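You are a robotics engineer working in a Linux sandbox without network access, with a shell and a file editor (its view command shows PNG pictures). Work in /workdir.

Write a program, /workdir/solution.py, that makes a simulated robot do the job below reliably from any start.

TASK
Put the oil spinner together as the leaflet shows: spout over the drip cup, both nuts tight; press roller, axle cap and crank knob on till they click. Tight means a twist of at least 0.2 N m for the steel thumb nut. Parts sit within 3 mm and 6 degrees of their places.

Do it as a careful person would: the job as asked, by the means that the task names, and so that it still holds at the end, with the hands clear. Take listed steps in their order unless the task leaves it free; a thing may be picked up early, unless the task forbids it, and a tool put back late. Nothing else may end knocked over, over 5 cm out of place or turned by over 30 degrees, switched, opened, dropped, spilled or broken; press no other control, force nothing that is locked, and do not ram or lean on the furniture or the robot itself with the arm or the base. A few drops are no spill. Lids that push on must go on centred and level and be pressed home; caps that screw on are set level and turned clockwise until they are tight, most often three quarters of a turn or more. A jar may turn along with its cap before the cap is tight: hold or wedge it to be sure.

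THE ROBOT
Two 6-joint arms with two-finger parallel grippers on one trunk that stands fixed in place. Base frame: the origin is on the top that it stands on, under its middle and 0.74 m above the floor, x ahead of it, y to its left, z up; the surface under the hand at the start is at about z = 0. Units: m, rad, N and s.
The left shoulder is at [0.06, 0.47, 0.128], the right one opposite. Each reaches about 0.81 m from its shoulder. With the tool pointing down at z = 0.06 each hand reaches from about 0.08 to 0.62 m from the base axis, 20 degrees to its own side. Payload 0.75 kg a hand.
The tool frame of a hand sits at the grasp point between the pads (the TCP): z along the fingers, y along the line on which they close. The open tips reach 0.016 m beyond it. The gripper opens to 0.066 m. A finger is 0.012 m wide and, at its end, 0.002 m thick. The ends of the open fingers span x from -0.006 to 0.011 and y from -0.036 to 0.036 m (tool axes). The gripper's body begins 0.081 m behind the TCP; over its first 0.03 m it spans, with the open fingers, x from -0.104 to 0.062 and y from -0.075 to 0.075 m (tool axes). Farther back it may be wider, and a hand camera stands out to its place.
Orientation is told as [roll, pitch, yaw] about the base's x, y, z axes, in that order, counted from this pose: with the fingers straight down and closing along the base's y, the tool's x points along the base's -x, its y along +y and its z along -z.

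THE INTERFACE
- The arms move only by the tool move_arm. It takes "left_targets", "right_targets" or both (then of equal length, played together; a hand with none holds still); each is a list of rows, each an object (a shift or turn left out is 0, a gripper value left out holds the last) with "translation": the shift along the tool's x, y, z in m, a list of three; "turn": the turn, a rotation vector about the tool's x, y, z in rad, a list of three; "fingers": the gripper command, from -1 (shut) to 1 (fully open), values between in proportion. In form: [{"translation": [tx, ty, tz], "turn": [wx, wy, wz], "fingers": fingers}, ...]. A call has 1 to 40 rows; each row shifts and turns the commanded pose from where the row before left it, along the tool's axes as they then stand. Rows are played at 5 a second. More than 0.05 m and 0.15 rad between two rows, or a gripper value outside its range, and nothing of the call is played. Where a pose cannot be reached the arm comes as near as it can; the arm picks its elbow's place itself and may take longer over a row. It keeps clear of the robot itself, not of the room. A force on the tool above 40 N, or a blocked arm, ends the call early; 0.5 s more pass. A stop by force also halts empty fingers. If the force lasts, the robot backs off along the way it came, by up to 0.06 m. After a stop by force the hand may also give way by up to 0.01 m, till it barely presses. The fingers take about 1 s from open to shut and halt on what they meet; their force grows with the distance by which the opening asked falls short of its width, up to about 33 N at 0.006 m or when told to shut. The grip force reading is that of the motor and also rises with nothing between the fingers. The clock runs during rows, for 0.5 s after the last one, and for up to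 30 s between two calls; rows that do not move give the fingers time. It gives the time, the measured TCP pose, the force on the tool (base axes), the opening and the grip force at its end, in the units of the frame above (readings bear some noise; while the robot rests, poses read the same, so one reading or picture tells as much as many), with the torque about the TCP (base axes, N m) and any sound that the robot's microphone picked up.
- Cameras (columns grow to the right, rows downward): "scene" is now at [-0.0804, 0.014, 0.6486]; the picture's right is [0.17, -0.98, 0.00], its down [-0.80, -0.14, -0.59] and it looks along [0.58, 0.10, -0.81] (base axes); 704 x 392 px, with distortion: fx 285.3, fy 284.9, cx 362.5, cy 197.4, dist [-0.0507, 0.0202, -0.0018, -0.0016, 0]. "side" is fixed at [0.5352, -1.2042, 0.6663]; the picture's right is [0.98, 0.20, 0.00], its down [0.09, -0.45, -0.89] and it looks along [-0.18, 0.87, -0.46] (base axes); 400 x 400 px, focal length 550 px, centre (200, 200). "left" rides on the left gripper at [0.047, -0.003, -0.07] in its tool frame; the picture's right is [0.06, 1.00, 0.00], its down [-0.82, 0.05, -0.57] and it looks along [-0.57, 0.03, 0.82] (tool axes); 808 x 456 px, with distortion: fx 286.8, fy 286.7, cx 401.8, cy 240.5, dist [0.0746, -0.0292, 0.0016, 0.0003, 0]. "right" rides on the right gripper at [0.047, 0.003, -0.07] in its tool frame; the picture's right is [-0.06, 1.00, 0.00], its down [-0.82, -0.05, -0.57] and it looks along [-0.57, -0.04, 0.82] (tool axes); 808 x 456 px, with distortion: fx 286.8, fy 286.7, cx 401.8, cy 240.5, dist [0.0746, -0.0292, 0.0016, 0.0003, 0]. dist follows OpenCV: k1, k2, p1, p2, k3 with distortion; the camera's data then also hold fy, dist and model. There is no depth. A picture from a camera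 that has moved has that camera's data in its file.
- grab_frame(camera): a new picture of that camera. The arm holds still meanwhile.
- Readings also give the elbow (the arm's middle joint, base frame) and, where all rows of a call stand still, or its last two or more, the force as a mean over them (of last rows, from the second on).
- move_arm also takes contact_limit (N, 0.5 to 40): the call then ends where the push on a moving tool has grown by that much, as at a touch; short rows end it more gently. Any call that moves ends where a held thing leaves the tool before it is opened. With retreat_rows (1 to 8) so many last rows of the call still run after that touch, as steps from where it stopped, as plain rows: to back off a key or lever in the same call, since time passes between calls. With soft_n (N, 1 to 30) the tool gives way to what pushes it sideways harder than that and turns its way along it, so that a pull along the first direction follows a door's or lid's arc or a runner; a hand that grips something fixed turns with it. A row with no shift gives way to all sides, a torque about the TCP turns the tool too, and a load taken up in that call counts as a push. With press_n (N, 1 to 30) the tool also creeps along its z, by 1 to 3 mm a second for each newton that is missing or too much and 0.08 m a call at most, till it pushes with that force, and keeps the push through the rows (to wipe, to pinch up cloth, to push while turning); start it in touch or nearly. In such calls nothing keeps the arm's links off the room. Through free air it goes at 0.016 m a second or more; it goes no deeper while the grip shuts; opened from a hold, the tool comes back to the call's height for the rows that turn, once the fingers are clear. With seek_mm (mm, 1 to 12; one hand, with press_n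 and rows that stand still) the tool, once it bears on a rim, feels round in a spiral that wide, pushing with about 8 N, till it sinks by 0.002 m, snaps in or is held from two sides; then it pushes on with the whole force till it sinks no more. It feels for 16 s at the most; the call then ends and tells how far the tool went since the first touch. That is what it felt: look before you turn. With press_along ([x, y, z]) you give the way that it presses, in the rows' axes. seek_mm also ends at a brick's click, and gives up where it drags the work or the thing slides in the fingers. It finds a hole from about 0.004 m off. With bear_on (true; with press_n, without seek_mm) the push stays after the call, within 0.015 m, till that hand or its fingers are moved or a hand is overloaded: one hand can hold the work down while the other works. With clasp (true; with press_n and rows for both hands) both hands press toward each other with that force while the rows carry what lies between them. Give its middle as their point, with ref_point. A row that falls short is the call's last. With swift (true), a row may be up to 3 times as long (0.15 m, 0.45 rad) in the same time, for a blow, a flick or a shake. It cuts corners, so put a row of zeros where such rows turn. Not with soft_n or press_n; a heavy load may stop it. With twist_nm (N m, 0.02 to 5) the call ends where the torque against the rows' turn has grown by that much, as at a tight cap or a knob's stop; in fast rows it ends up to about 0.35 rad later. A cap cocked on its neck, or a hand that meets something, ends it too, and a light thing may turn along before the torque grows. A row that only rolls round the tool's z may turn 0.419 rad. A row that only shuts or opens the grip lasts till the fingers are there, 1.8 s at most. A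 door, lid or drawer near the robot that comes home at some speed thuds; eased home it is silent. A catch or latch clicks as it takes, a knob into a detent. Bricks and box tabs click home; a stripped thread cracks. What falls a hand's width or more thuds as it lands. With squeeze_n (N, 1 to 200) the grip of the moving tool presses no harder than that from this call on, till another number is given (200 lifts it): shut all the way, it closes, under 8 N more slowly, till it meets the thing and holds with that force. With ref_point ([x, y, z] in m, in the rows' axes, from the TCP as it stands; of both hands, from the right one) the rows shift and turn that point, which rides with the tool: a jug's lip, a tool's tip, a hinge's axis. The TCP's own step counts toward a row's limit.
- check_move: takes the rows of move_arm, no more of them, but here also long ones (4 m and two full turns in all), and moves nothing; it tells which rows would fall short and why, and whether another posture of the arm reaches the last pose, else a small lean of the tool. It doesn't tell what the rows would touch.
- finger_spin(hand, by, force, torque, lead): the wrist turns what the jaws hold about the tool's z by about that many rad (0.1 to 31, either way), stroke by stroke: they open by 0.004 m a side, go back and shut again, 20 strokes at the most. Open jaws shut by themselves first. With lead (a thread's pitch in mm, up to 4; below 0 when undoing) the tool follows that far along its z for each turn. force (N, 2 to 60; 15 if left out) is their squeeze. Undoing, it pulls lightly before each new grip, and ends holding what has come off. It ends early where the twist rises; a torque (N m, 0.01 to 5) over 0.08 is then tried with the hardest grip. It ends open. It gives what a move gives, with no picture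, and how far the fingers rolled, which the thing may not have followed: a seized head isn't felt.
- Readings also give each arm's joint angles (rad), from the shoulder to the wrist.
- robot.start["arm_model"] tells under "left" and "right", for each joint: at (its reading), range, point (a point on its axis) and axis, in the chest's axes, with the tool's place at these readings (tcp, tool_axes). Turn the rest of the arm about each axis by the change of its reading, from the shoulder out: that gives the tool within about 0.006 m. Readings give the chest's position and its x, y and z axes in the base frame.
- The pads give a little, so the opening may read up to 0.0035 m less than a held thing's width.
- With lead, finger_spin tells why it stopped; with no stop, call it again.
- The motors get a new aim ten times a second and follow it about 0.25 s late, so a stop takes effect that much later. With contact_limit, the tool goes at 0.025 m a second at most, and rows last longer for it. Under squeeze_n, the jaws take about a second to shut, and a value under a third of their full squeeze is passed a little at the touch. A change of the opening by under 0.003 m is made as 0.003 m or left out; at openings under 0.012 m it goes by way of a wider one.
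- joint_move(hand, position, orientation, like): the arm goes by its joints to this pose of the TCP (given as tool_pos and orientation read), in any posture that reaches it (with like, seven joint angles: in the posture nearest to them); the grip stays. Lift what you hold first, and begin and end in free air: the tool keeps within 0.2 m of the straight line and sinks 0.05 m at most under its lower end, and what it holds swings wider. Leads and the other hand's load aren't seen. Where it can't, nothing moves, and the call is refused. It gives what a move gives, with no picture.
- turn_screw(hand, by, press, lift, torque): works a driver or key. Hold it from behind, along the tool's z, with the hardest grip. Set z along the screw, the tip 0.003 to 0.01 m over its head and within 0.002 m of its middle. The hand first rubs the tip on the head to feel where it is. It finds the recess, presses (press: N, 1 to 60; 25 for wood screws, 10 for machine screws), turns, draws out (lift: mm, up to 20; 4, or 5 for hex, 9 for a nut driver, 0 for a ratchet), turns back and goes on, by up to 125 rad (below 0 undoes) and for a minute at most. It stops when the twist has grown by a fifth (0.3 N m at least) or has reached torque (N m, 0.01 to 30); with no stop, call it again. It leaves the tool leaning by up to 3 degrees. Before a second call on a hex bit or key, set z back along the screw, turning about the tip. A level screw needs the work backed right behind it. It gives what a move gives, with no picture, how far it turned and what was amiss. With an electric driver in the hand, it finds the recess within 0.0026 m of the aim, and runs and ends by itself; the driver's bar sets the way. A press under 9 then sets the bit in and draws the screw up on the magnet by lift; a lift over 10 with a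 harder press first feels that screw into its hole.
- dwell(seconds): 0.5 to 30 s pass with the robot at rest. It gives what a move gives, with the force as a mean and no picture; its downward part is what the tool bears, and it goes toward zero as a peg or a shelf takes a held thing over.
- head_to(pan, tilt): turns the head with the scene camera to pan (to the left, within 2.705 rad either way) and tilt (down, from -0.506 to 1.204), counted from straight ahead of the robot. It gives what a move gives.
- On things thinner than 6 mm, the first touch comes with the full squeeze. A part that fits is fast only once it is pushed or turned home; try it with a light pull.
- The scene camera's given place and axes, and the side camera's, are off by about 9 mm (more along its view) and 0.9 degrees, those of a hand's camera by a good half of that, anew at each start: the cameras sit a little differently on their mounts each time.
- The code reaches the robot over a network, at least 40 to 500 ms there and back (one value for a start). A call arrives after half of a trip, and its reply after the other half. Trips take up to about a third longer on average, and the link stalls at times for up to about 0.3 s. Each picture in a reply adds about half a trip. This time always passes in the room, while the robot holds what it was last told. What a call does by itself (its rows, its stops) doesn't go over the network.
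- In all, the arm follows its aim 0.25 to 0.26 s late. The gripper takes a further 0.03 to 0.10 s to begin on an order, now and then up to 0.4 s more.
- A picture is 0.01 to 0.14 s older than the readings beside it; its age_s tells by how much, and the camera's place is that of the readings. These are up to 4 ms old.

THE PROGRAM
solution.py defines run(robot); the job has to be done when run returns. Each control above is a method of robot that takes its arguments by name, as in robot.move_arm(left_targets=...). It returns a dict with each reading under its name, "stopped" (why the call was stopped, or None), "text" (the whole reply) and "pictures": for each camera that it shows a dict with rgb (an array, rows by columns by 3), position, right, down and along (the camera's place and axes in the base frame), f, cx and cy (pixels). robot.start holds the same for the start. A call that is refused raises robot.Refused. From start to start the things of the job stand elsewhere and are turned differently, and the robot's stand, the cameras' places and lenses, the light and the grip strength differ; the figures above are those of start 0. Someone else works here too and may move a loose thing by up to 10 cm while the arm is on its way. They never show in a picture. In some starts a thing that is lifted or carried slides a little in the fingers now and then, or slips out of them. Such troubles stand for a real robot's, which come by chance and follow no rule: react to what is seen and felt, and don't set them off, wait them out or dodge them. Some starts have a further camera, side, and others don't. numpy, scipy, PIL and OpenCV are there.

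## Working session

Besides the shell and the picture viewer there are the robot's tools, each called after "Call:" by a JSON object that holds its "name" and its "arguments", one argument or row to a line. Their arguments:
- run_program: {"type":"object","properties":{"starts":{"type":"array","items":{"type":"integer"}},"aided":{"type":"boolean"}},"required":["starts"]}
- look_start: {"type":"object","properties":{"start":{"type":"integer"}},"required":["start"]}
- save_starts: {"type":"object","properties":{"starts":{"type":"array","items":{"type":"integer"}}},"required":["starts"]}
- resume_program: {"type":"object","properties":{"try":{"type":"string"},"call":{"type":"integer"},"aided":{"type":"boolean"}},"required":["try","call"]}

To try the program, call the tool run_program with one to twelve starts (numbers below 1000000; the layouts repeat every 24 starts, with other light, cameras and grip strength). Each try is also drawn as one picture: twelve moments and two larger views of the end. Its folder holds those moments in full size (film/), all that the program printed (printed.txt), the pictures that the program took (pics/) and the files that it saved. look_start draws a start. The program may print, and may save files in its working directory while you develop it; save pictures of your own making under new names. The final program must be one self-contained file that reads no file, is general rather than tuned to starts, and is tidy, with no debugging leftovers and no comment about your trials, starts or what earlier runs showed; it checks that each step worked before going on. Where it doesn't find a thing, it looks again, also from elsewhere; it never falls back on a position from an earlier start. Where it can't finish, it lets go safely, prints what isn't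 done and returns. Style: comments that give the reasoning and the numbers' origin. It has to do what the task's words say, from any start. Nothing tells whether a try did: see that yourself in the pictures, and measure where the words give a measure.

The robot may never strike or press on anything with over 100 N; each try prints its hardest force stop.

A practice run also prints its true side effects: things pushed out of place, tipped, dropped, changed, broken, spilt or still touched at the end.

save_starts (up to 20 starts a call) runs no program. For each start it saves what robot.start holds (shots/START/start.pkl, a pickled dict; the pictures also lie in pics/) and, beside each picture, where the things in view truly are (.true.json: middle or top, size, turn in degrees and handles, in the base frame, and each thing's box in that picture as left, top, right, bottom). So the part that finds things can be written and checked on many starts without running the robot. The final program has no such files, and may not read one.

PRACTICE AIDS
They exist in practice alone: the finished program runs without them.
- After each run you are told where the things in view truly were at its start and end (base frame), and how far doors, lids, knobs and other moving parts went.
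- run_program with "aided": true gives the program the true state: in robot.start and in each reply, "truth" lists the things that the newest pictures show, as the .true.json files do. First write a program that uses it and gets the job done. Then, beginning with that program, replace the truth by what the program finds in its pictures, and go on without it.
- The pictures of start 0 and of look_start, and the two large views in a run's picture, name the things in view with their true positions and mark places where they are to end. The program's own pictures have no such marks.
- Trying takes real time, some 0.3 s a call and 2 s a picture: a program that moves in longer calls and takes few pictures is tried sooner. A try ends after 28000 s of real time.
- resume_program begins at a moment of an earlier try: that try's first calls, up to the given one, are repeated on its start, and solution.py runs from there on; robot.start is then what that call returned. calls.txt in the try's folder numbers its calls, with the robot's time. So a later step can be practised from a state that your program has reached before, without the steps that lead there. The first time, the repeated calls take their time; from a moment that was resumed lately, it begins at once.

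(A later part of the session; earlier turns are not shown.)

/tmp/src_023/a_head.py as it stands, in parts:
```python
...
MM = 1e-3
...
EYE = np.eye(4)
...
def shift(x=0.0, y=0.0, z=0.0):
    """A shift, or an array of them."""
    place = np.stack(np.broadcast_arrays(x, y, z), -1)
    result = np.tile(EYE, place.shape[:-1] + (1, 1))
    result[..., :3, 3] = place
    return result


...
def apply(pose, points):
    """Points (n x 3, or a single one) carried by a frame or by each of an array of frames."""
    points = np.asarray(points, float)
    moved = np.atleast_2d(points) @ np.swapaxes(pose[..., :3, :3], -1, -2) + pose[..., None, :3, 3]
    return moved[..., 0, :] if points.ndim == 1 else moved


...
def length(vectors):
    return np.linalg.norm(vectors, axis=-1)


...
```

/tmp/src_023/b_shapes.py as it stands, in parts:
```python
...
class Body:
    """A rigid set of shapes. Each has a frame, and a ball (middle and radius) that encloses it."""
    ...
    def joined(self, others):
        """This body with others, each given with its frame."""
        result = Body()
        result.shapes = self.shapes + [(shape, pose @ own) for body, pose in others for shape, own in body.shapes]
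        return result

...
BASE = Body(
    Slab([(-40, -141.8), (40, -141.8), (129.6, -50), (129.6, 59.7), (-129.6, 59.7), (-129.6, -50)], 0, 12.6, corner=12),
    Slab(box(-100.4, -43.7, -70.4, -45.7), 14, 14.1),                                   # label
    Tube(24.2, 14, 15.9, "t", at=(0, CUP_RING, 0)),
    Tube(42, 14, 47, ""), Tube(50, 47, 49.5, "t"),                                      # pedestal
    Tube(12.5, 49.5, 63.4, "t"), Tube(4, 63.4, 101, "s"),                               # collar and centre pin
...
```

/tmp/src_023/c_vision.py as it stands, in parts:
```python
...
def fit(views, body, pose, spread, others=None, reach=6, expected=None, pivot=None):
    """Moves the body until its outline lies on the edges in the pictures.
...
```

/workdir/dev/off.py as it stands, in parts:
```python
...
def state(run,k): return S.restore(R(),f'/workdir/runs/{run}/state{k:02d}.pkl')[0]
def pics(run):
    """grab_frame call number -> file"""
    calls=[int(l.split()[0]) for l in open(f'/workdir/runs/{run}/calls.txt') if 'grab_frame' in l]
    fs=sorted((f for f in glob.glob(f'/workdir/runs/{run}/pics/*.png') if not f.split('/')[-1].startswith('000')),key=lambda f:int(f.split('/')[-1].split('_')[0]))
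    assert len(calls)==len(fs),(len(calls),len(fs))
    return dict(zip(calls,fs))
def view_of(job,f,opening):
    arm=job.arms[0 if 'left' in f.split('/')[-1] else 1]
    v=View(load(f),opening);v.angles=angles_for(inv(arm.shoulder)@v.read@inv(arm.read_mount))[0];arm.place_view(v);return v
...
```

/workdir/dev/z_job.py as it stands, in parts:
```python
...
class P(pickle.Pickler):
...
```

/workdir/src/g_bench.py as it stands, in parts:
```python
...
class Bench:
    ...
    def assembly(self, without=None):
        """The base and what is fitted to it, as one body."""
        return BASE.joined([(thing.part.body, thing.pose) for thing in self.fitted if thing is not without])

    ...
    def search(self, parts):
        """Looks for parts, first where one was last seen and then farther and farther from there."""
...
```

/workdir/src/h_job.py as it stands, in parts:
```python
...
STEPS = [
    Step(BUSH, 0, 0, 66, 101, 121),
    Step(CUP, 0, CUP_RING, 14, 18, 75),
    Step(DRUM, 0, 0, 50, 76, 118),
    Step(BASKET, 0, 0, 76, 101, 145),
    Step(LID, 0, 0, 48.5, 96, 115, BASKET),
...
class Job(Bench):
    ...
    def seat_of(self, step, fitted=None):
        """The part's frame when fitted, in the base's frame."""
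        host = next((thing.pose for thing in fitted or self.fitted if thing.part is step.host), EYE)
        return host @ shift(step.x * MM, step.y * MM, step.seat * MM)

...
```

View /tmp/a.png

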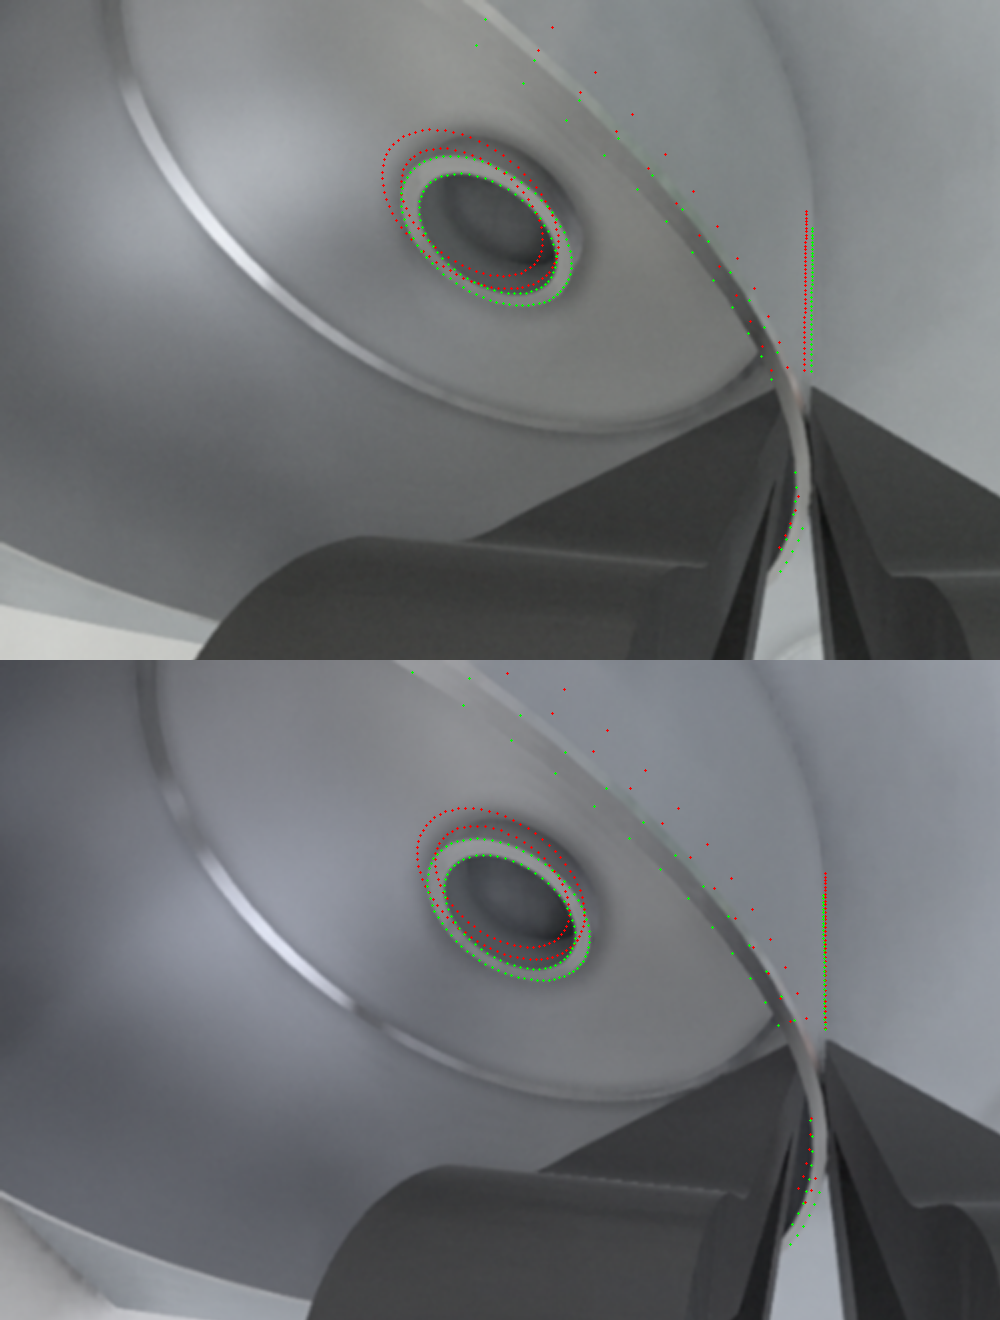

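```bash
cd /workdir; cat > dev/basetest.py <<'E'
exec(open('/workdir/dev/off.py').read())
def cases(run):
    L=open(f'/workdir/runs/{run}/log.txt').read().split('\n');P=pics(run);k=None;out=[];last=None
    for i,l in enumerate(L):
        if l.startswith('==== step'): k=int(l.split()[2])
        if 'inhand err' in l: last=l
        if l.startswith('slip?'): op=float(l.split()[-1])*MM
        if l.startswith('   off') and k<9 and k!=2 and last:
            c=int(re.search(r'v(\d+)_',L[i-1])[1])
            T=np.array(re.search(r'T \[(.*?)\]',last)[1].split(),float)*MM;e=np.array(re.search(r'err \[(.*?)\]',last)[1].split(),float)*MM
            out.append((k,P[c],op,T,e,float(l.strip(' ]').split()[-1])));last=None
    return out
def variants(job,v,step,screen):
    mouth=job.base@job.seat_of(step)@shift(z=step.depth)
    parts=Body().joined([(t.part.body,job.base@t.pose) for t in job.fitted])
    both=screen.joined([(parts,EYE)])
    r={'prior':job.base}
    r['old']=fit([v],job.assembly(),job.base,(.3,.3,1,2,2,1),screen,reach=6).pose
    for nm,sp in (('a',(.1,.1,.3,1,1,.5)),('b',(.05,.05,.1,.5,.5,.3)),('c',(.03,.03,.05,.25,.25,.15)),('d',(.01,.01,.01,1,1,.1))):
        r['all '+nm]=fit([v],job.assembly(),job.base,sp,screen,reach=4,pivot=mouth).pose
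        f=fit([v],BASE,job.base,sp,both,reach=4,pivot=mouth);r['rigid '+nm]=f.pose
    return r,f
res={}
for run in sys.argv[1:]:
    jobs={}
    for k,f,op,T,e,hz in cases(run):
        job=jobs.get(k) or jobs.setdefault(k,state(run,k));step=STEPS[k]
        v=view_of(job,f,op)
        screen=Body().joined([(step.part.body,job.base@shift(*T)@shift(z=-step.part.height/2))])
        r,ft=variants(job,v,step,screen)
        es={n:(e+apply(b,T)-apply(job.base,T))/MM for n,b in r.items()}
        for n in es: res.setdefault(n,[]).append(es[n])
        if '-v' in os.environ.get('O',''): print(run[-7:],k,ft.count,round(ft.support,2),*[es[n][:2] for n in ('prior','old','rigid a','rigid c','rigid d')])
for n,e in res.items():
    e=np.array(e);d=length(e[:,:2]);print(f'{n:10s} n={len(e)} mean {e.mean(0)} sd {e.std(0)} rms {np.sqrt((d**2).mean()):.2f} max {d.max():.2f}')
E
O=-v python dev/basetest.py 026_start0 026_start9 026_start10
```

```text
_start0 0 314 0.78 [ 0.47 -0.15] [-0.14  0.52] [-0.11  0.51] [-0.03  0.47] [-0.03  0.55]
_start0 0 308 0.77 [2.11 0.24] [1.36 0.67] [1.38 0.67] [1.55 0.72] [1.52 0.78]
_start0 1 330 0.67 [-0.07 -0.33] [-0.07  0.18] [0.02 0.11] [0.01 0.09] [0.08 0.19]
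_start0 1 384 0.56 [ 0.2  -0.02] [0.49 0.67] [0.51 0.64] [0.51 0.57] [0.58 0.64]
_start0 3 14 0.86 [-1.06  0.04] [-2.04  0.01] [-1.31 -0.24] [-1.13 -0.03] [-1.36 -0.29]
_start0 3 20 0.85 [-0.67 -0.67] [-0.96 -0.87] [-0.75 -0.88] [-0.74 -0.76] [-0.7  -1.01]
_start0 4 0 0.0 [ 0.02 -0.27] [ 0.02 -0.27] [ 0.02 -0.27] [ 0.02 -0.27] [ 0.02 -0.27]
_start0 4 13 0.69 [-0.47 -0.7 ] [-0.27 -0.71] [-0.26 -0.58] [-0.38 -0.66] [-0.2  -0.51]
_start0 5 230 0.49 [-1.19 -0.04] [-2.02 -0.07] [-1.09 -0.13] [-1.04 -0.12] [-0.91 -0.23]
_start0 5 232 0.55 [-0.8   0.28] [-1.62  0.37] [-0.65  0.2 ] [-0.63  0.18] [-0.2 -0. ]
_start0 5 225 0.55 [-0.76  0.09] [-1.68  0.31] [-0.53  0.12] [-0.51  0.1 ] [-0.25  0.06]
_start0 5 235 0.54 [-0.57 -0.05] [-1.48  0.06] [-0.4  -0.14] [-0.31 -0.1 ] [ 0.05 -0.22]
_start0 6 184 0.61 [-0.43 -0.58] [-3.92 -2.56] [-0.77 -0.17] [-0.33 -0.41] [-0.35 -0.04]
_start0 6 184 0.66 [-0.71 -0.23] [-3.51 -0.72] [-0.84  0.02] [-0.81 -0.03] [-0.87  0.11]
_start0 6 176 0.64 [-0.28 -1.4 ] [-2.45 -2.17] [-0.12 -1.45] [-0.14 -1.38] [-0.08 -1.36]
_start0 6 180 0.65 [-1.08 -0.64] [-3.62 -1.17] [-0.93 -0.46] [-0.99 -0.47] [-0.96 -0.36]
_start0 6 173 0.68 [-0.36 -0.76] [-1.81 -1.13] [-0.16 -0.64] [-0.23 -0.63] [-0.17 -0.55]
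_start0 6 180 0.57 [ 0.03 -1.49] [-1.43 -1.6 ] [ 0.05 -1.3 ] [ 0.09 -1.33] [ 0.1  -1.22]
_start0 6 171 0.61 [-0.67 -0.96] [-1.95 -1.1 ] [-0.39 -0.82] [-0.56 -0.79] [-0.52 -0.69]
_start0 6 181 0.61 [-0.88 -1.04] [-3.38 -1.6 ] [-0.78 -0.89] [-0.86 -0.88] [-0.87 -0.78]
_start0 6 178 0.58 [-1.02 -1.02] [-3.27 -1.62] [-0.95 -0.91] [-0.96 -0.86] [-0.94 -0.77]
_start0 6 183 0.62 [-0.55 -1.07] [-2.36 -1.42] [-0.63 -1.02] [-0.6  -1.01] [-0.64 -0.95]
_start0 6 158 0.59 [-1.71 -1.51] [-3.16 -1.45] [-1.64 -1.22] [-1.66 -1.26] [-1.62 -1.11]
_start0 6 165 0.58 [-1.97 -1.07] [-3.41 -1.46] [-1.89 -1.12] [-1.87 -1.03] [-1.83 -1.  ]
_start0 6 162 0.61 [-1.51 -1.25] [-3.03 -1.45] [-1.46 -1.16] [-1.47 -1.11] [-1.46 -1.01]
_start0 6 252 0.73 [-0.63 -0.91] [-1.36 -2.41] [-1.26 -1.65] [-1.04 -1.31] [-1.11 -1.63]
_start0 6 242 0.7 [-0.78 -1.02] [-1.38 -2.23] [-1.24 -1.44] [-1.08 -1.23] [-1.17 -1.32]
_start0 7 0 0.0 [-0.16  0.83] [-1.77  0.21] [-0.16  0.83] [-0.16  0.83] [-0.16  0.83]
_start0 7 0 0.0 [ 0.25 -0.16] [-1.03 -0.96] [ 0.25 -0.16] [ 0.25 -0.16] [ 0.25 -0.16]
_start0 8 98 0.84 [-0.72 -0.71] [-0.01 -0.26] [-0.43 -0.16] [-0.75 -0.46] [-0.62 -0.09]
_start0 8 89 0.85 [-0.66 -0.1 ] [0.01 0.37] [-0.42  0.51] [-0.69  0.2 ] [-0.56  0.61]
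_start9 0 460 0.65 [-0.96 -0.2 ] [-0.5  -0.75] [-0.49 -0.63] [-0.61 -0.66] [-0.59 -0.83]
_start9 0 456 0.67 [-1.56  0.38] [-1.27 -0.3 ] [-1.27 -0.22] [-1.35 -0.19] [-1.35 -0.41]
_start9 1 352 0.59 [-1.   -0.48] [ 0.26 -0.85] [ 0.06 -0.86] [-0.16 -0.82] [-0.04 -0.92]
_start9 1 399 0.49 [-1.08 -0.34] [ 0.24 -0.58] [ 0.17 -0.58] [-0.17 -0.58] [-0.14 -0.64]
_start9 3 7 0.57 [-1.46 -0.85] [-1.65 -1.94] [-1.38 -0.83] [-1.44 -0.84] [-1.36 -0.82]
_start9 3 21 0.48 [-1.02 -0.4 ] [-1.26  0.56] [-1.26 -0.64] [-1.09 -0.43] [-1.3  -0.67]
_start9 4 0 0.0 [ 0.71 -0.61] [ 0.71 -0.61] [ 0.71 -0.61] [ 0.71 -0.61] [ 0.71 -0.61]
_start9 4 0 0.0 [-0.79 -0.85] [-0.79 -0.85] [-0.79 -0.85] [-0.79 -0.85] [-0.79 -0.85]
_start9 5 37 0.95 [-2.18 -0.87] [-0.06  1.04] [-2.06 -0.59] [-1.93 -0.88] [-1.5  -0.36]
_start9 5 61 0.82 [-1.94 -0.65] [-1.52  0.27] [-1.85 -0.41] [-1.87 -0.55] [-1.55 -0.01]
_start9 6 61 0.46 [-0.06 -0.57] [-0.3  -1.62] [-0.06 -0.83] [-0.02 -0.65] [-0.01 -0.84]
_start9 6 78 0.49 [-0.55 -1.09] [-0.93 -1.95] [-0.66 -0.63] [-0.6  -0.99] [-0.66 -0.6 ]
_start9 6 73 0.41 [-0.06 -0.69] [-0.5  -1.88] [-0.19  0.01] [-0.08 -0.61] [-0.15  0.09]
_start9 6 75 0.47 [ 0.26 -1.31] [-0.8  -2.31] [ 0.27 -0.79] [ 0.21 -1.22] [ 0.28 -0.77]
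_start9 6 73 0.42 [-0.12 -1.34] [-0.58 -2.13] [-0.25 -0.6 ] [-0.13 -1.29] [-0.21 -0.63]
_start9 6 75 0.59 [-0.16 -0.47] [-0.66 -1.89] [-0.66  0.43] [-0.23 -0.35] [-0.56  0.48]
_start9 6 67 0.58 [-1.56 -1.56] [-1.62 -2.56] [-1.73 -0.41] [-1.49 -1.58] [-1.62 -0.33]
_start9 6 64 0.61 [-0.5  -0.97] [-0.75 -2.01] [-0.63  0.26] [-0.48 -0.94] [-0.5   0.34]
_start9 7 34 0.62 [-1.3  -0.22] [-0.35 -0.77] [-1.71  0.21] [-1.35 -0.19] [-1.77  0.36]
_start9 7 30 0.67 [-1.48  0.36] [-0.52 -0.27] [-1.87  0.83] [-1.58  0.45] [-1.95  0.96]
_start9 8 105 0.8 [-1.05 -0.56] [-0.4 -0.6] [-1.14 -0.01] [-1.19 -0.3 ] [-1.34  0.16]
_start9 8 93 0.83 [-0.65 -0.28] [-0.22 -0.79] [-0.9   0.05] [-0.94 -0.07] [-1.16  0.18]
start10 0 338 0.75 [-0.74  0.61] [0.13 1.41] [0.11 1.36] [-0.11  1.09] [0.37 1.5 ]
start10 0 322 0.69 [-1.36  0.65] [-0.41  1.47] [-0.44  1.38] [-0.64  1.13] [-0.12  1.6 ]
prior      n=55 mean [-0.68 -0.53 -0.28] sd [0.73 0.57 1.08] rms 1.26 max 2.35
old        n=55 mean [-1.18 -0.8  -0.27] sd [1.21 1.04 1.3 ] rms 2.14 max 4.68
all a      n=55 mean [-0.68 -0.45 -0.17] sd [0.75 0.73 1.1 ] rms 1.33 max 2.90
rigid a    n=55 mean [-0.64 -0.33 -0.06] sd [0.71 0.68 1.17] rms 1.22 max 2.19
all b      n=55 mean [-0.66 -0.41 -0.18] sd [0.71 0.7  1.1 ] rms 1.27 max 2.93
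rigid b    n=55 mean [-0.61 -0.38 -0.12] sd [0.69 0.64 1.13] rms 1.19 max 2.12
all c      n=55 mean [-0.63 -0.45 -0.23] sd [0.66 0.65 1.09] rms 1.21 max 2.18
rigid c    n=55 mean [-0.62 -0.46 -0.21] sd [0.68 0.64 1.1 ] rms 1.21 max 2.17
all d      n=55 mean [-0.67 -0.32 -0.26] sd [0.76 0.79 1.08] rms 1.32 max 3.08
rigid d    n=55 mean [-0.59 -0.28 -0.25] sd [0.72 0.7  1.09] rms 1.19 max 2.18
```

```bash
cd /workdir; for r in 023_start0 023_start10 026_start0 026_start9; do echo $r; awk '/==== step/{st=$3} /^in /{printf "s%s %s\n", st, $0} /^down /{print "      " $0}' runs/$r/log.txt | cut -c1-120; done
```

```text
023_start0
s0 in -10.53 [ 0.11  0.14 -0.04  0.72  0.74 24.47] [2.0, 4.0, 6.3]
      down [ 0.51  0.12  0.19 -0.31  0.68  1.99] [0.8, -0.3, 7.4]
s1 in -4.34 [ 0.11  0.02  0.31 -0.3   0.27 -0.34] [3.3, 6.0, 7.9]
s2 in -8.76 [ 0.15 -0.13 -0.02  0.16 -0.25 17.24] [2.7, -0.7, 3.0]
      down [ 0.23 -0.84  0.87  0.35  3.71  3.88] [7.3, -3.3, 7.1]
s3 in -7.58 [ 0.13 -0.29 -0.23  0.06  0.26 17.42] [12.6, -15.5, 4.3]
      down [-0.14 -0.2   0.07  1.01  0.2   1.91] [4.2, -5.6, 9.6]
s4 in -8.04 [-0.2  -0.21  0.14  0.28  0.35 39.46] [1.5, -2.8, 5.8]
      down [-0.2  -0.38 -0.04 -0.07 -0.6   1.76] [0.4, -2.0, 5.1]
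s5 in -0.02 [-0.92  0.16 -0.16 -1.71  0.78 59.98] [6.0, -5.9, 5.3]
s5 in -7.31 [-0.44  0.02 -0.09 -0.04 -1.19 52.69] [2.4, -0.8, 6.3]
      down [-0.71 -0.09  0.24  0.13 -1.79  3.96] [3.6, -3.2, 6.9]
s6 in 0.72 [ 1.31 -0.47 -0.02  0.15  1.11 60.72] [9.2, 12.3, 9.9]
s6 in 0.92 [ 1.03 -0.2  -0.05  0.29  0.58 60.92] [10.0, 15.4, 12.1]
s6 in -4.35 [ 0.91 -0.31  0.19  1.97  1.55 55.65] [13.6, 17.2, 6.9]
      down [ 0.74 -0.31  0.03  1.77  1.91  2.35] [4.8, 5.7, 7.1]
s7 in -10.37 [-0.02 -0.29 -0.31  0.33  0.39 13.63] [15.5, 21.2, 3.9]
      down [ 0.39  0.37 -0.39  0.09  0.52  4.87] [15.6, 20.7, 6.9]
s8 in -3.12 [ 0.17  0.09 -0.33  0.15 -0.23 -0.52] [6.5, -4.8, 11.5]
s9 in -2.71 [-0.13 -0.07 -0.17  1.37 -0.49 -0.11] [16.1, 21.2, 7.8]
023_start10
s0 in -6.54 [ 0.29 -0.16  0.16 -0.16 -0.46 28.46] [1.9, 4.1, 8.4]
      down [ 0.28 -0.39 -0.26  1.29 -0.12  1.79] [3.2, 5.2, 5.6]
s1 in -4.40 [ 0.08 -0.16 -0.02  1.34  0.52 -0.4 ] [3.0, 2.5, 6.1]
s2 in -9.71 [ 0.08 -0.19 -0.05  0.99 -0.26 16.29] [2.2, -1.9, 3.8]
      down [ 0.   -0.12  0.    0.17  0.43  0.49] [2.4, -3.9, 8.4]
s3 in -11.44 [ 0.1   0.08 -0.38  0.13  0.5  13.56] [1.7, -2.1, 5.1]
      down [-0.41 -0.53  0.11  2.33 -1.35  1.5 ] [5.1, -5.9, 11.6]
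s4 in -9.73 [ 0.12 -0.01 -0.08  0.84  0.87 37.77] [2.5, -2.2, 4.9]
      down [ 0.18 -0.24 -0.2  -0.1  -0.07  2.88] [-1.8, 1.9, 8.4]
s5 in -8.16 [-0.23 -0.16  0.12  0.71 -1.09 51.84] [1.6, -2.9, 6.5]
      down [-0.13  0.    0.06  0.68 -1.16  1.54] [-0.4, 0.3, 8.4]
s6 in -10.34 [-0.24 -0.13 -0.15  1.08  1.06 49.66] [3.6, 4.2, 6.8]
      down [-0.13 -0.11 -0.13  1.04  0.55 -0.04] [4.2, 2.9, 5.3]
s7 in -11.09 [ 0.28  0.13 -0.    0.27  0.17 12.91] [10.0, -22.6, 2.4]
      down [ 0.18 -0.09  0.01 -0.    0.65  0.27] [10.7, -22.0, 2.4]
s8 in -2.11 [-0.05  0.   -0.06  0.91 -0.26  0.49] [7.7, -19.5, 5.6]
s8 in 3.74 [ 0.26 -0.91 -0.34  0.16  0.01  6.34] [9.2, -19.7, 9.6]
026_start0
s0 in -7.36 [ 0.1  -0.26  0.33  0.04 -0.26 27.64] [1.7, 1.7, 7.5]
      down [ 0.12  0.08  0.17  0.27 -0.53  3.09] [1.5, 3.3, 6.5]
s1 in -4.50 [-0.01  0.27 -0.03 -0.54 -0.18 -0.5 ] [3.3, 7.2, 6.6]
s2 in -8.35 [ 0.17  0.06  0.14  0.95 -0.4  17.65] [2.5, -1.8, 3.6]
      down [ 0.61 -0.12 -0.3  -0.22  3.14  4.13] [3.7, -3.5, 6.9]
s3 in -6.63 [-0.15  0.09  0.25  0.55  0.06 18.37] [11.6, -15.9, 5.4]
      down [-0.11 -0.52 -0.22  2.41 -0.5   1.79] [6.8, -7.1, 14.7]
s4 in -9.23 [ 0.08  0.03  0.55  0.29  0.57 38.27] [0.7, -2.9, 5.2]
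      down [ 0.03  0.03 -0.04 -0.26 -1.07 -0.14] [3.4, -5.2, 9.3]
s5 in -2.71 [-1.08 -0.02  0.05  0.84 -0.72 57.29] [11.2, -10.2, 5.5]
s5 in -3.62 [-0.71 -0.13  0.1   1.09 -1.01 56.38] [10.5, -9.3, 4.7]
      down [-0.35 -0.13 -0.08  0.94 -1.41  1.44] [3.0, -1.7, 6.6]
s6 in 1.75 [ 1.13 -0.72  0.06 -0.48  1.17 61.75] [10.4, 14.5, 11.6]
s6 in 1.67 [ 1.14 -0.61 -0.14  0.24  0.9  61.67] [10.6, 13.3, 11.8]
s6 in 1.27 [ 1.18 -0.57  0.08  1.89  0.51 61.27] [10.7, 12.9, 11.6]
s6 in 1.62 [ 1.07 -0.53  0.1  -2.04  0.68 61.62] [9.2, 13.7, 12.2]
s6 in -0.22 [ 1.06 -0.47 -0.06  0.16  3.83 59.78] [5.6, 8.5, 21.1]
s6 in -0.15 [ 1.11 -0.44  0.03 -0.03 -1.46 59.85] [11.7, 15.6, 10.3]
s6 in -9.89 [ 0.32 -0.27 -0.01  1.13  0.59 50.11] [6.5, 7.9, 8.8]
      down [0.05 0.11 0.2  1.24 0.65 0.41] [2.9, 2.8, 9.7]
s7 in -7.45 [-0.07  0.25  0.01 -0.54  0.4  16.55] [15.3, 18.2, 3.3]
      down [ 0.13  0.24 -0.03 -1.12  0.21  0.03] [7.5, 7.3, 11.0]
s8 in -1.34 [-0.08 -0.14 -0.38  1.1   0.03  1.26] [11.1, -10.9, 5.3]
026_start9
s0 in -9.81 [ 0.01  0.15 -0.12  0.37  0.1  25.19] [1.4, -2.4, 5.4]
      down [-0.16 -0.13 -0.16  0.28  0.58 -0.54] [1.1, -1.2, 5.7]
s1 in -4.26 [-0.19  0.09  0.1   0.6  -0.32 -0.26] [1.2, -1.9, 4.7]
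s2 in -0.71 [ 0.78 -0.4   0.12 -0.48  2.7  25.29] [14.7, -11.5, 5.8]
s2 in -8.70 [-0.16  0.06  0.16 -0.51  0.19 17.3 ] [0.1, 0.8, 3.3]
      down [ 0.27 -0.03  0.32 -1.3   2.81  3.39] [3.1, 0.9, 6.3]
s3 in -7.37 [-0.07 -0.04 -0.31 -0.08  0.43 17.63] [2.1, -0.4, 5.9]
      down [-0.17 -0.09 -0.26  0.09  0.08  1.92] [3.4, -3.6, 8.7]
s4 in -8.64 [ 0.04 -0.14  0.09  1.08  1.09 38.86] [1.3, -1.1, 4.6]
      down [ 0.03 -0.54  0.12  1.32  0.57  2.25] [4.8, -5.0, 11.9]
s5 in -7.74 [ 0.01 -0.04 -0.17  0.89 -0.12 52.26] [1.7, -1.0, 4.3]
      down [-0.04 -0.22 -0.04  1.26 -0.26  0.61] [1.6, -1.9, 4.0]
s6 in 2.22 [ 0.99 -0.47  0.04  1.7   0.05 62.22] [11.0, 14.2, 8.0]
s6 in 0.71 [ 1.03 -0.38  0.09 -0.09  1.37 60.71] [12.0, 15.2, 7.8]
s6 in 1.99 [ 1.39 -0.5  -0.43  4.47  2.7  61.99] [3.7, 4.8, 16.2]
s6 in -7.43 [ 0.34 -0.13 -0.22 -0.68  1.53 52.57] [3.3, 4.7, 6.4]
      down [ 0.32  0.02 -0.15 -0.07  1.77  2.01] [2.3, 3.9, 9.2]
s7 in -7.73 [ 0.08  0.06  0.08  0.05  0.14 16.27] [15.1, -13.7, 2.2]
      down [ 0.08 -0.   -0.04 -0.19 -0.08  4.3 ] [11.3, -10.1, 1.5]
s8 in -3.18 [ 0.2  -0.03 -0.04 -0.71  0.65 -0.58] [-5.2, 4.1, 2.8]
```

```bash
cd /workdir; grep -l snap runs/*/log.txt runs/*/printed.txt 2>/dev/null
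```

```text
runs/020_start0/log.txt
```

```bash
cd /workdir; grep -n -B22 -A4 snap runs/020_start0/log.txt | cut -c1-170 | grep -v '\[v0' | head -110
```

```text
44-grip drive roller 0.76 98 [-0.01 -0.03  0.02  0.    0.05 -0.46] loose 0.81 [-0.13 -0.88  0.07  0.05  0.04 -0.42]
45-base 0.74 258 [ 0.17  0.16  0.51 -0.64 -1.36 -0.13]
47-   off [ 0.23  0.19 -0.41  0.7   1.   30.87]
48-      T [ -0.6   -0.95 184.  ] tilt 1 yaw 121.00 [0.175, 0.193] B [0.324, 0.034] -88.00
49-grip drive roller 0.83 98 [-0.01 -0.06  0.03  0.02  0.05 -0.43] loose 0.91 [-0.32 -0.81  0.18  0.05  0.01 -0.39]
50-base 0.79 272 [ 0.13  0.18 -0.02 -0.81  0.29 -0.22]
52-   off [ 0.16  0.34  0.15 -0.51  1.31 16.87]
53-settled 0.35 2.64
54-down 5.00 [-0.08  0.21  0.15 -0.46  0.24  4.71] [16.1, 19.7, 5.5]
55-      T [  0.4   -0.99 172.  ] tilt 0 yaw 121.00 [0.163, 0.181] B [0.324, 0.034] -88.00
56-grip drive roller 0.65 101 [-0.01 -0.04  0.03  0.07  0.07 -0.47] loose 0.71 [-1.07 -0.8   0.59  0.31 -0.11 -0.77]
57-base 0.70 282 [ 0.03  0.07  0.   -0.29  0.1  -0.44]
59-   off [-0.06  0.16  0.16 -1.34  0.1   5.  ]
60-pressed 10 [ 0.67 -1.73  0.11  0.76  1.04  2.32] [11.9, 15.6, 11.9] ['stopped', 'text', 'time_s', 'chest position', 'chest axes', 'head pan, tilt', 'truth', 'pictures'
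61-      T [ -1.6   -0.92 169.  ] tilt 2 yaw 121.00 [0.16, 0.179] B [0.324, 0.034] -88.00
62-grip drive roller 0.53 98 [-0.01 -0.03  0.03 -0.08  0.11 -0.28] loose 0.63 [-0.95 -0.6   0.53  0.39 -0.1  -0.95]
63-base 0.70 297 [-0.19 -0.    0.08 -0.31 -0.38 -0.18]
65-   off [ 0.65 -2.   -0.01 -0.27  1.27  2.35]
66:   >> 470 move_arm heard: snap
67-pressed 20 [ 1.85 -4.22 -0.27  2.88  2.35  0.86] [8.8, 8.6, 21.6] ['stopped', 'text', 'time_s', 'chest position', 'chest axes', 'head pan, tilt', 'heard', 'truth', 'pi
68-      T [ -2.57   0.11 168.  ] tilt 1 yaw 120.00 [0.159, 0.177] B [0.324, 0.034] -88.00
69-grip drive roller 0.38 100 [-0.01  0.02  0.03  0.15  0.5  -0.34] loose 0.56 [-1.27  4.46  0.84 -0.15  0.32 -0.78]
70-base 0.64 302 [-0.06 -0.    0.01  0.31 -0.35 -0.12]
--
86-at grasp [ 0.04 -0.14  0.01 -0.7  -0.56 -0.16]
87-gripped axle cap 16.70 32.60
88-grip axle cap 0.75 67 [ 0.   -0.01 -0.    0.33 -0.1  -0.62] loose 0.76 [ 0.44  0.32 -0.19  0.48 -0.09 -1.04]
90-      T [ 50.51   1.26 213.  ] tilt 0 yaw -60.00 [0.207, 0.22] B [0.324, 0.034] -88.00
91-grip axle cap 0.49 69 [ 0.    0.02 -0.    0.29 -0.06 -0.05] loose 0.61 [ 0.03  6.09 -0.02  0.32 -0.07 -0.61]
92-base 0.66 281 [-0.05  0.18  0.27 -2.5  -1.42 -1.  ]
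94-   off [ 0.29 -0.04 -0.45  0.32  0.18 27.1 ]
95-      T [ 50.47   0.26 199.  ] tilt 0 yaw -60.00 [0.192, 0.206] B [0.324, 0.034] -88.00
96-grip axle cap 0.49 69 [ 0.    0.01 -0.    0.33 -0.05 -0.21] loose 0.59 [-0.06  5.59  0.02  0.45 -0.09 -1.05]
97-base 0.73 249 [ 0.07  0.05  0.06  0.13  0.32 -0.18]
99-   off [ 0.05  0.05 -0.13  0.89 -0.47 12.98]
100-settled 0.48 5.19
101-down 0.00 [-0.25  0.08 -0.25 -0.86 -0.01  2.21] [4.1, 8.9, 15.2]
102-      T [ 50.51   1.26 188.  ] tilt 0 yaw -60.00 [0.182, 0.195] B [0.324, 0.034] -88.00
103-grip axle cap 0.51 68 [-0.    0.01  0.01  0.33  0.01 -0.28] loose 0.71 [-0.52 -3.57  0.18  0.58 -0.04 -0.54]
104-base 0.74 228 [-0.03 -0.01  0.1  -0.26 -0.53 -0.06]
106-   off [-0.31  0.21 -0.33 -0.02 -0.24  2.03]
107:   >> 490 move_arm heard: snap
108-pressed 10 [-0.43  0.46 -0.37 -0.34  0.59  1.32] [3.4, 5.0, 18.4] ['stopped', 'text', 'time_s', 'chest position', 'chest axes', 'head pan, tilt', 'heard', 'truth', 'p
109-      T [ 50.51   1.26 187.  ] tilt 0 yaw -60.00 [0.181, 0.194] B [0.324, 0.034] -88.00
110-grip axle cap 0.51 68 [-0.    0.01  0.01  0.33 -0.01 -0.18] loose 0.58 [ 0.01  6.06 -0.01  0.5  -0.06 -1.16]
111-base 0.74 238 [-0.03 -0.    0.06  0.12  0.07  0.1 ]
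--
154-   >> 512 move_arm stops so far: 1, the hardest at 40 N
155-      T [ 80.56   2.21 205.  ] tilt 2 yaw 182.00 [0.186, 0.223] B [0.324, 0.034] -88.00
156-grip crank knob 0.45 110 [ 0.02  0.01 -0.16 -1.01 -0.32 -0.06] loose 0.48 [ 0.96  0.18 -1.49 -1.38  0.13  0.52]
157-base 0.56 209 [-0.07 -0.25  0.27  1.54 -0.64 -0.79]
159-   off [-0.1   0.5  -0.34  0.76  0.84 17.55]
160-   >> 514 move_arm stops so far: 1, the hardest at 40 N
161-settled 0.34 3.96
162-   >> 515 move_arm stops so far: 1, the hardest at 40 N
163-down 5.20 [-0.06  0.27 -0.38 -0.13 -0.06  5.52] [1.8, -1.2, 6.0]
164-      T [ 80.49   0.22 193.  ] tilt 2 yaw 182.00 [0.175, 0.211] B [0.324, 0.034] -88.00
165-grip crank knob 0.34 110 [ 0.01  0.01 -0.1  -1.01 -0.23 -0.07] loose 0.34 [ 1.26  0.09 -2.   -1.12  0.22  0.19]
166-base 0.54 210 [ 0.19  0.21 -0.48 -0.81  1.05  0.35]
168-   off [-0.26  0.2   0.09  0.96 -0.81  6.13]
169-   >> 517 move_arm stops so far: 1, the hardest at 40 N
170-pressed 10 [-0.3  -1.42  0.8   2.06  0.64  0.45] [3.5, 0.1, 14.0] ['stopped', 'text', 'time_s', 'chest position', 'chest axes', 'head pan, tilt', 'stops so far', 'tru
171-      T [ 81.49   0.18 188.  ] tilt 3 yaw 183.00 [0.17, 0.207] B [0.324, 0.034] -88.00
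172-grip crank knob 0.28 107 [ 0.02  0.01 -0.13 -0.83 -0.9  -0.38] loose 0.43 [ 1.3  -0.12 -1.96  1.12 -0.17 -3.71]
173-base 0.55 219 [-0.29  0.27 -0.46 -0.78 -0.43  0.39]
175-   off [-0.03 -1.59  1.22  2.97 -0.46  1.1 ]
176:   >> 519 move_arm heard: snap | stops so far: 1, the hardest at 40 N
177-pressed 20 [ 0.53 -3.25  1.78  3.91  1.23 -2.41] [4.8, 0.9, 20.2] ['stopped', 'text', 'time_s', 'chest position', 'chest axes', 'head pan, tilt', 'heard', 'stops so f
178-      T [ 81.52   1.18 187.  ] tilt 3 yaw 184.00 [0.169, 0.206] B [0.324, 0.034] -88.00
179-grip crank knob 0.43 105 [ 0.02 -0.02 -0.15 -2.29 -0.88 -0.04] loose 0.45 [ 0.69  2.85 -0.52 -2.53 -0.68  0.33]
180-base 0.58 204 [ 0.13  0.06  0.7  -0.11 -0.01 -0.04]
```

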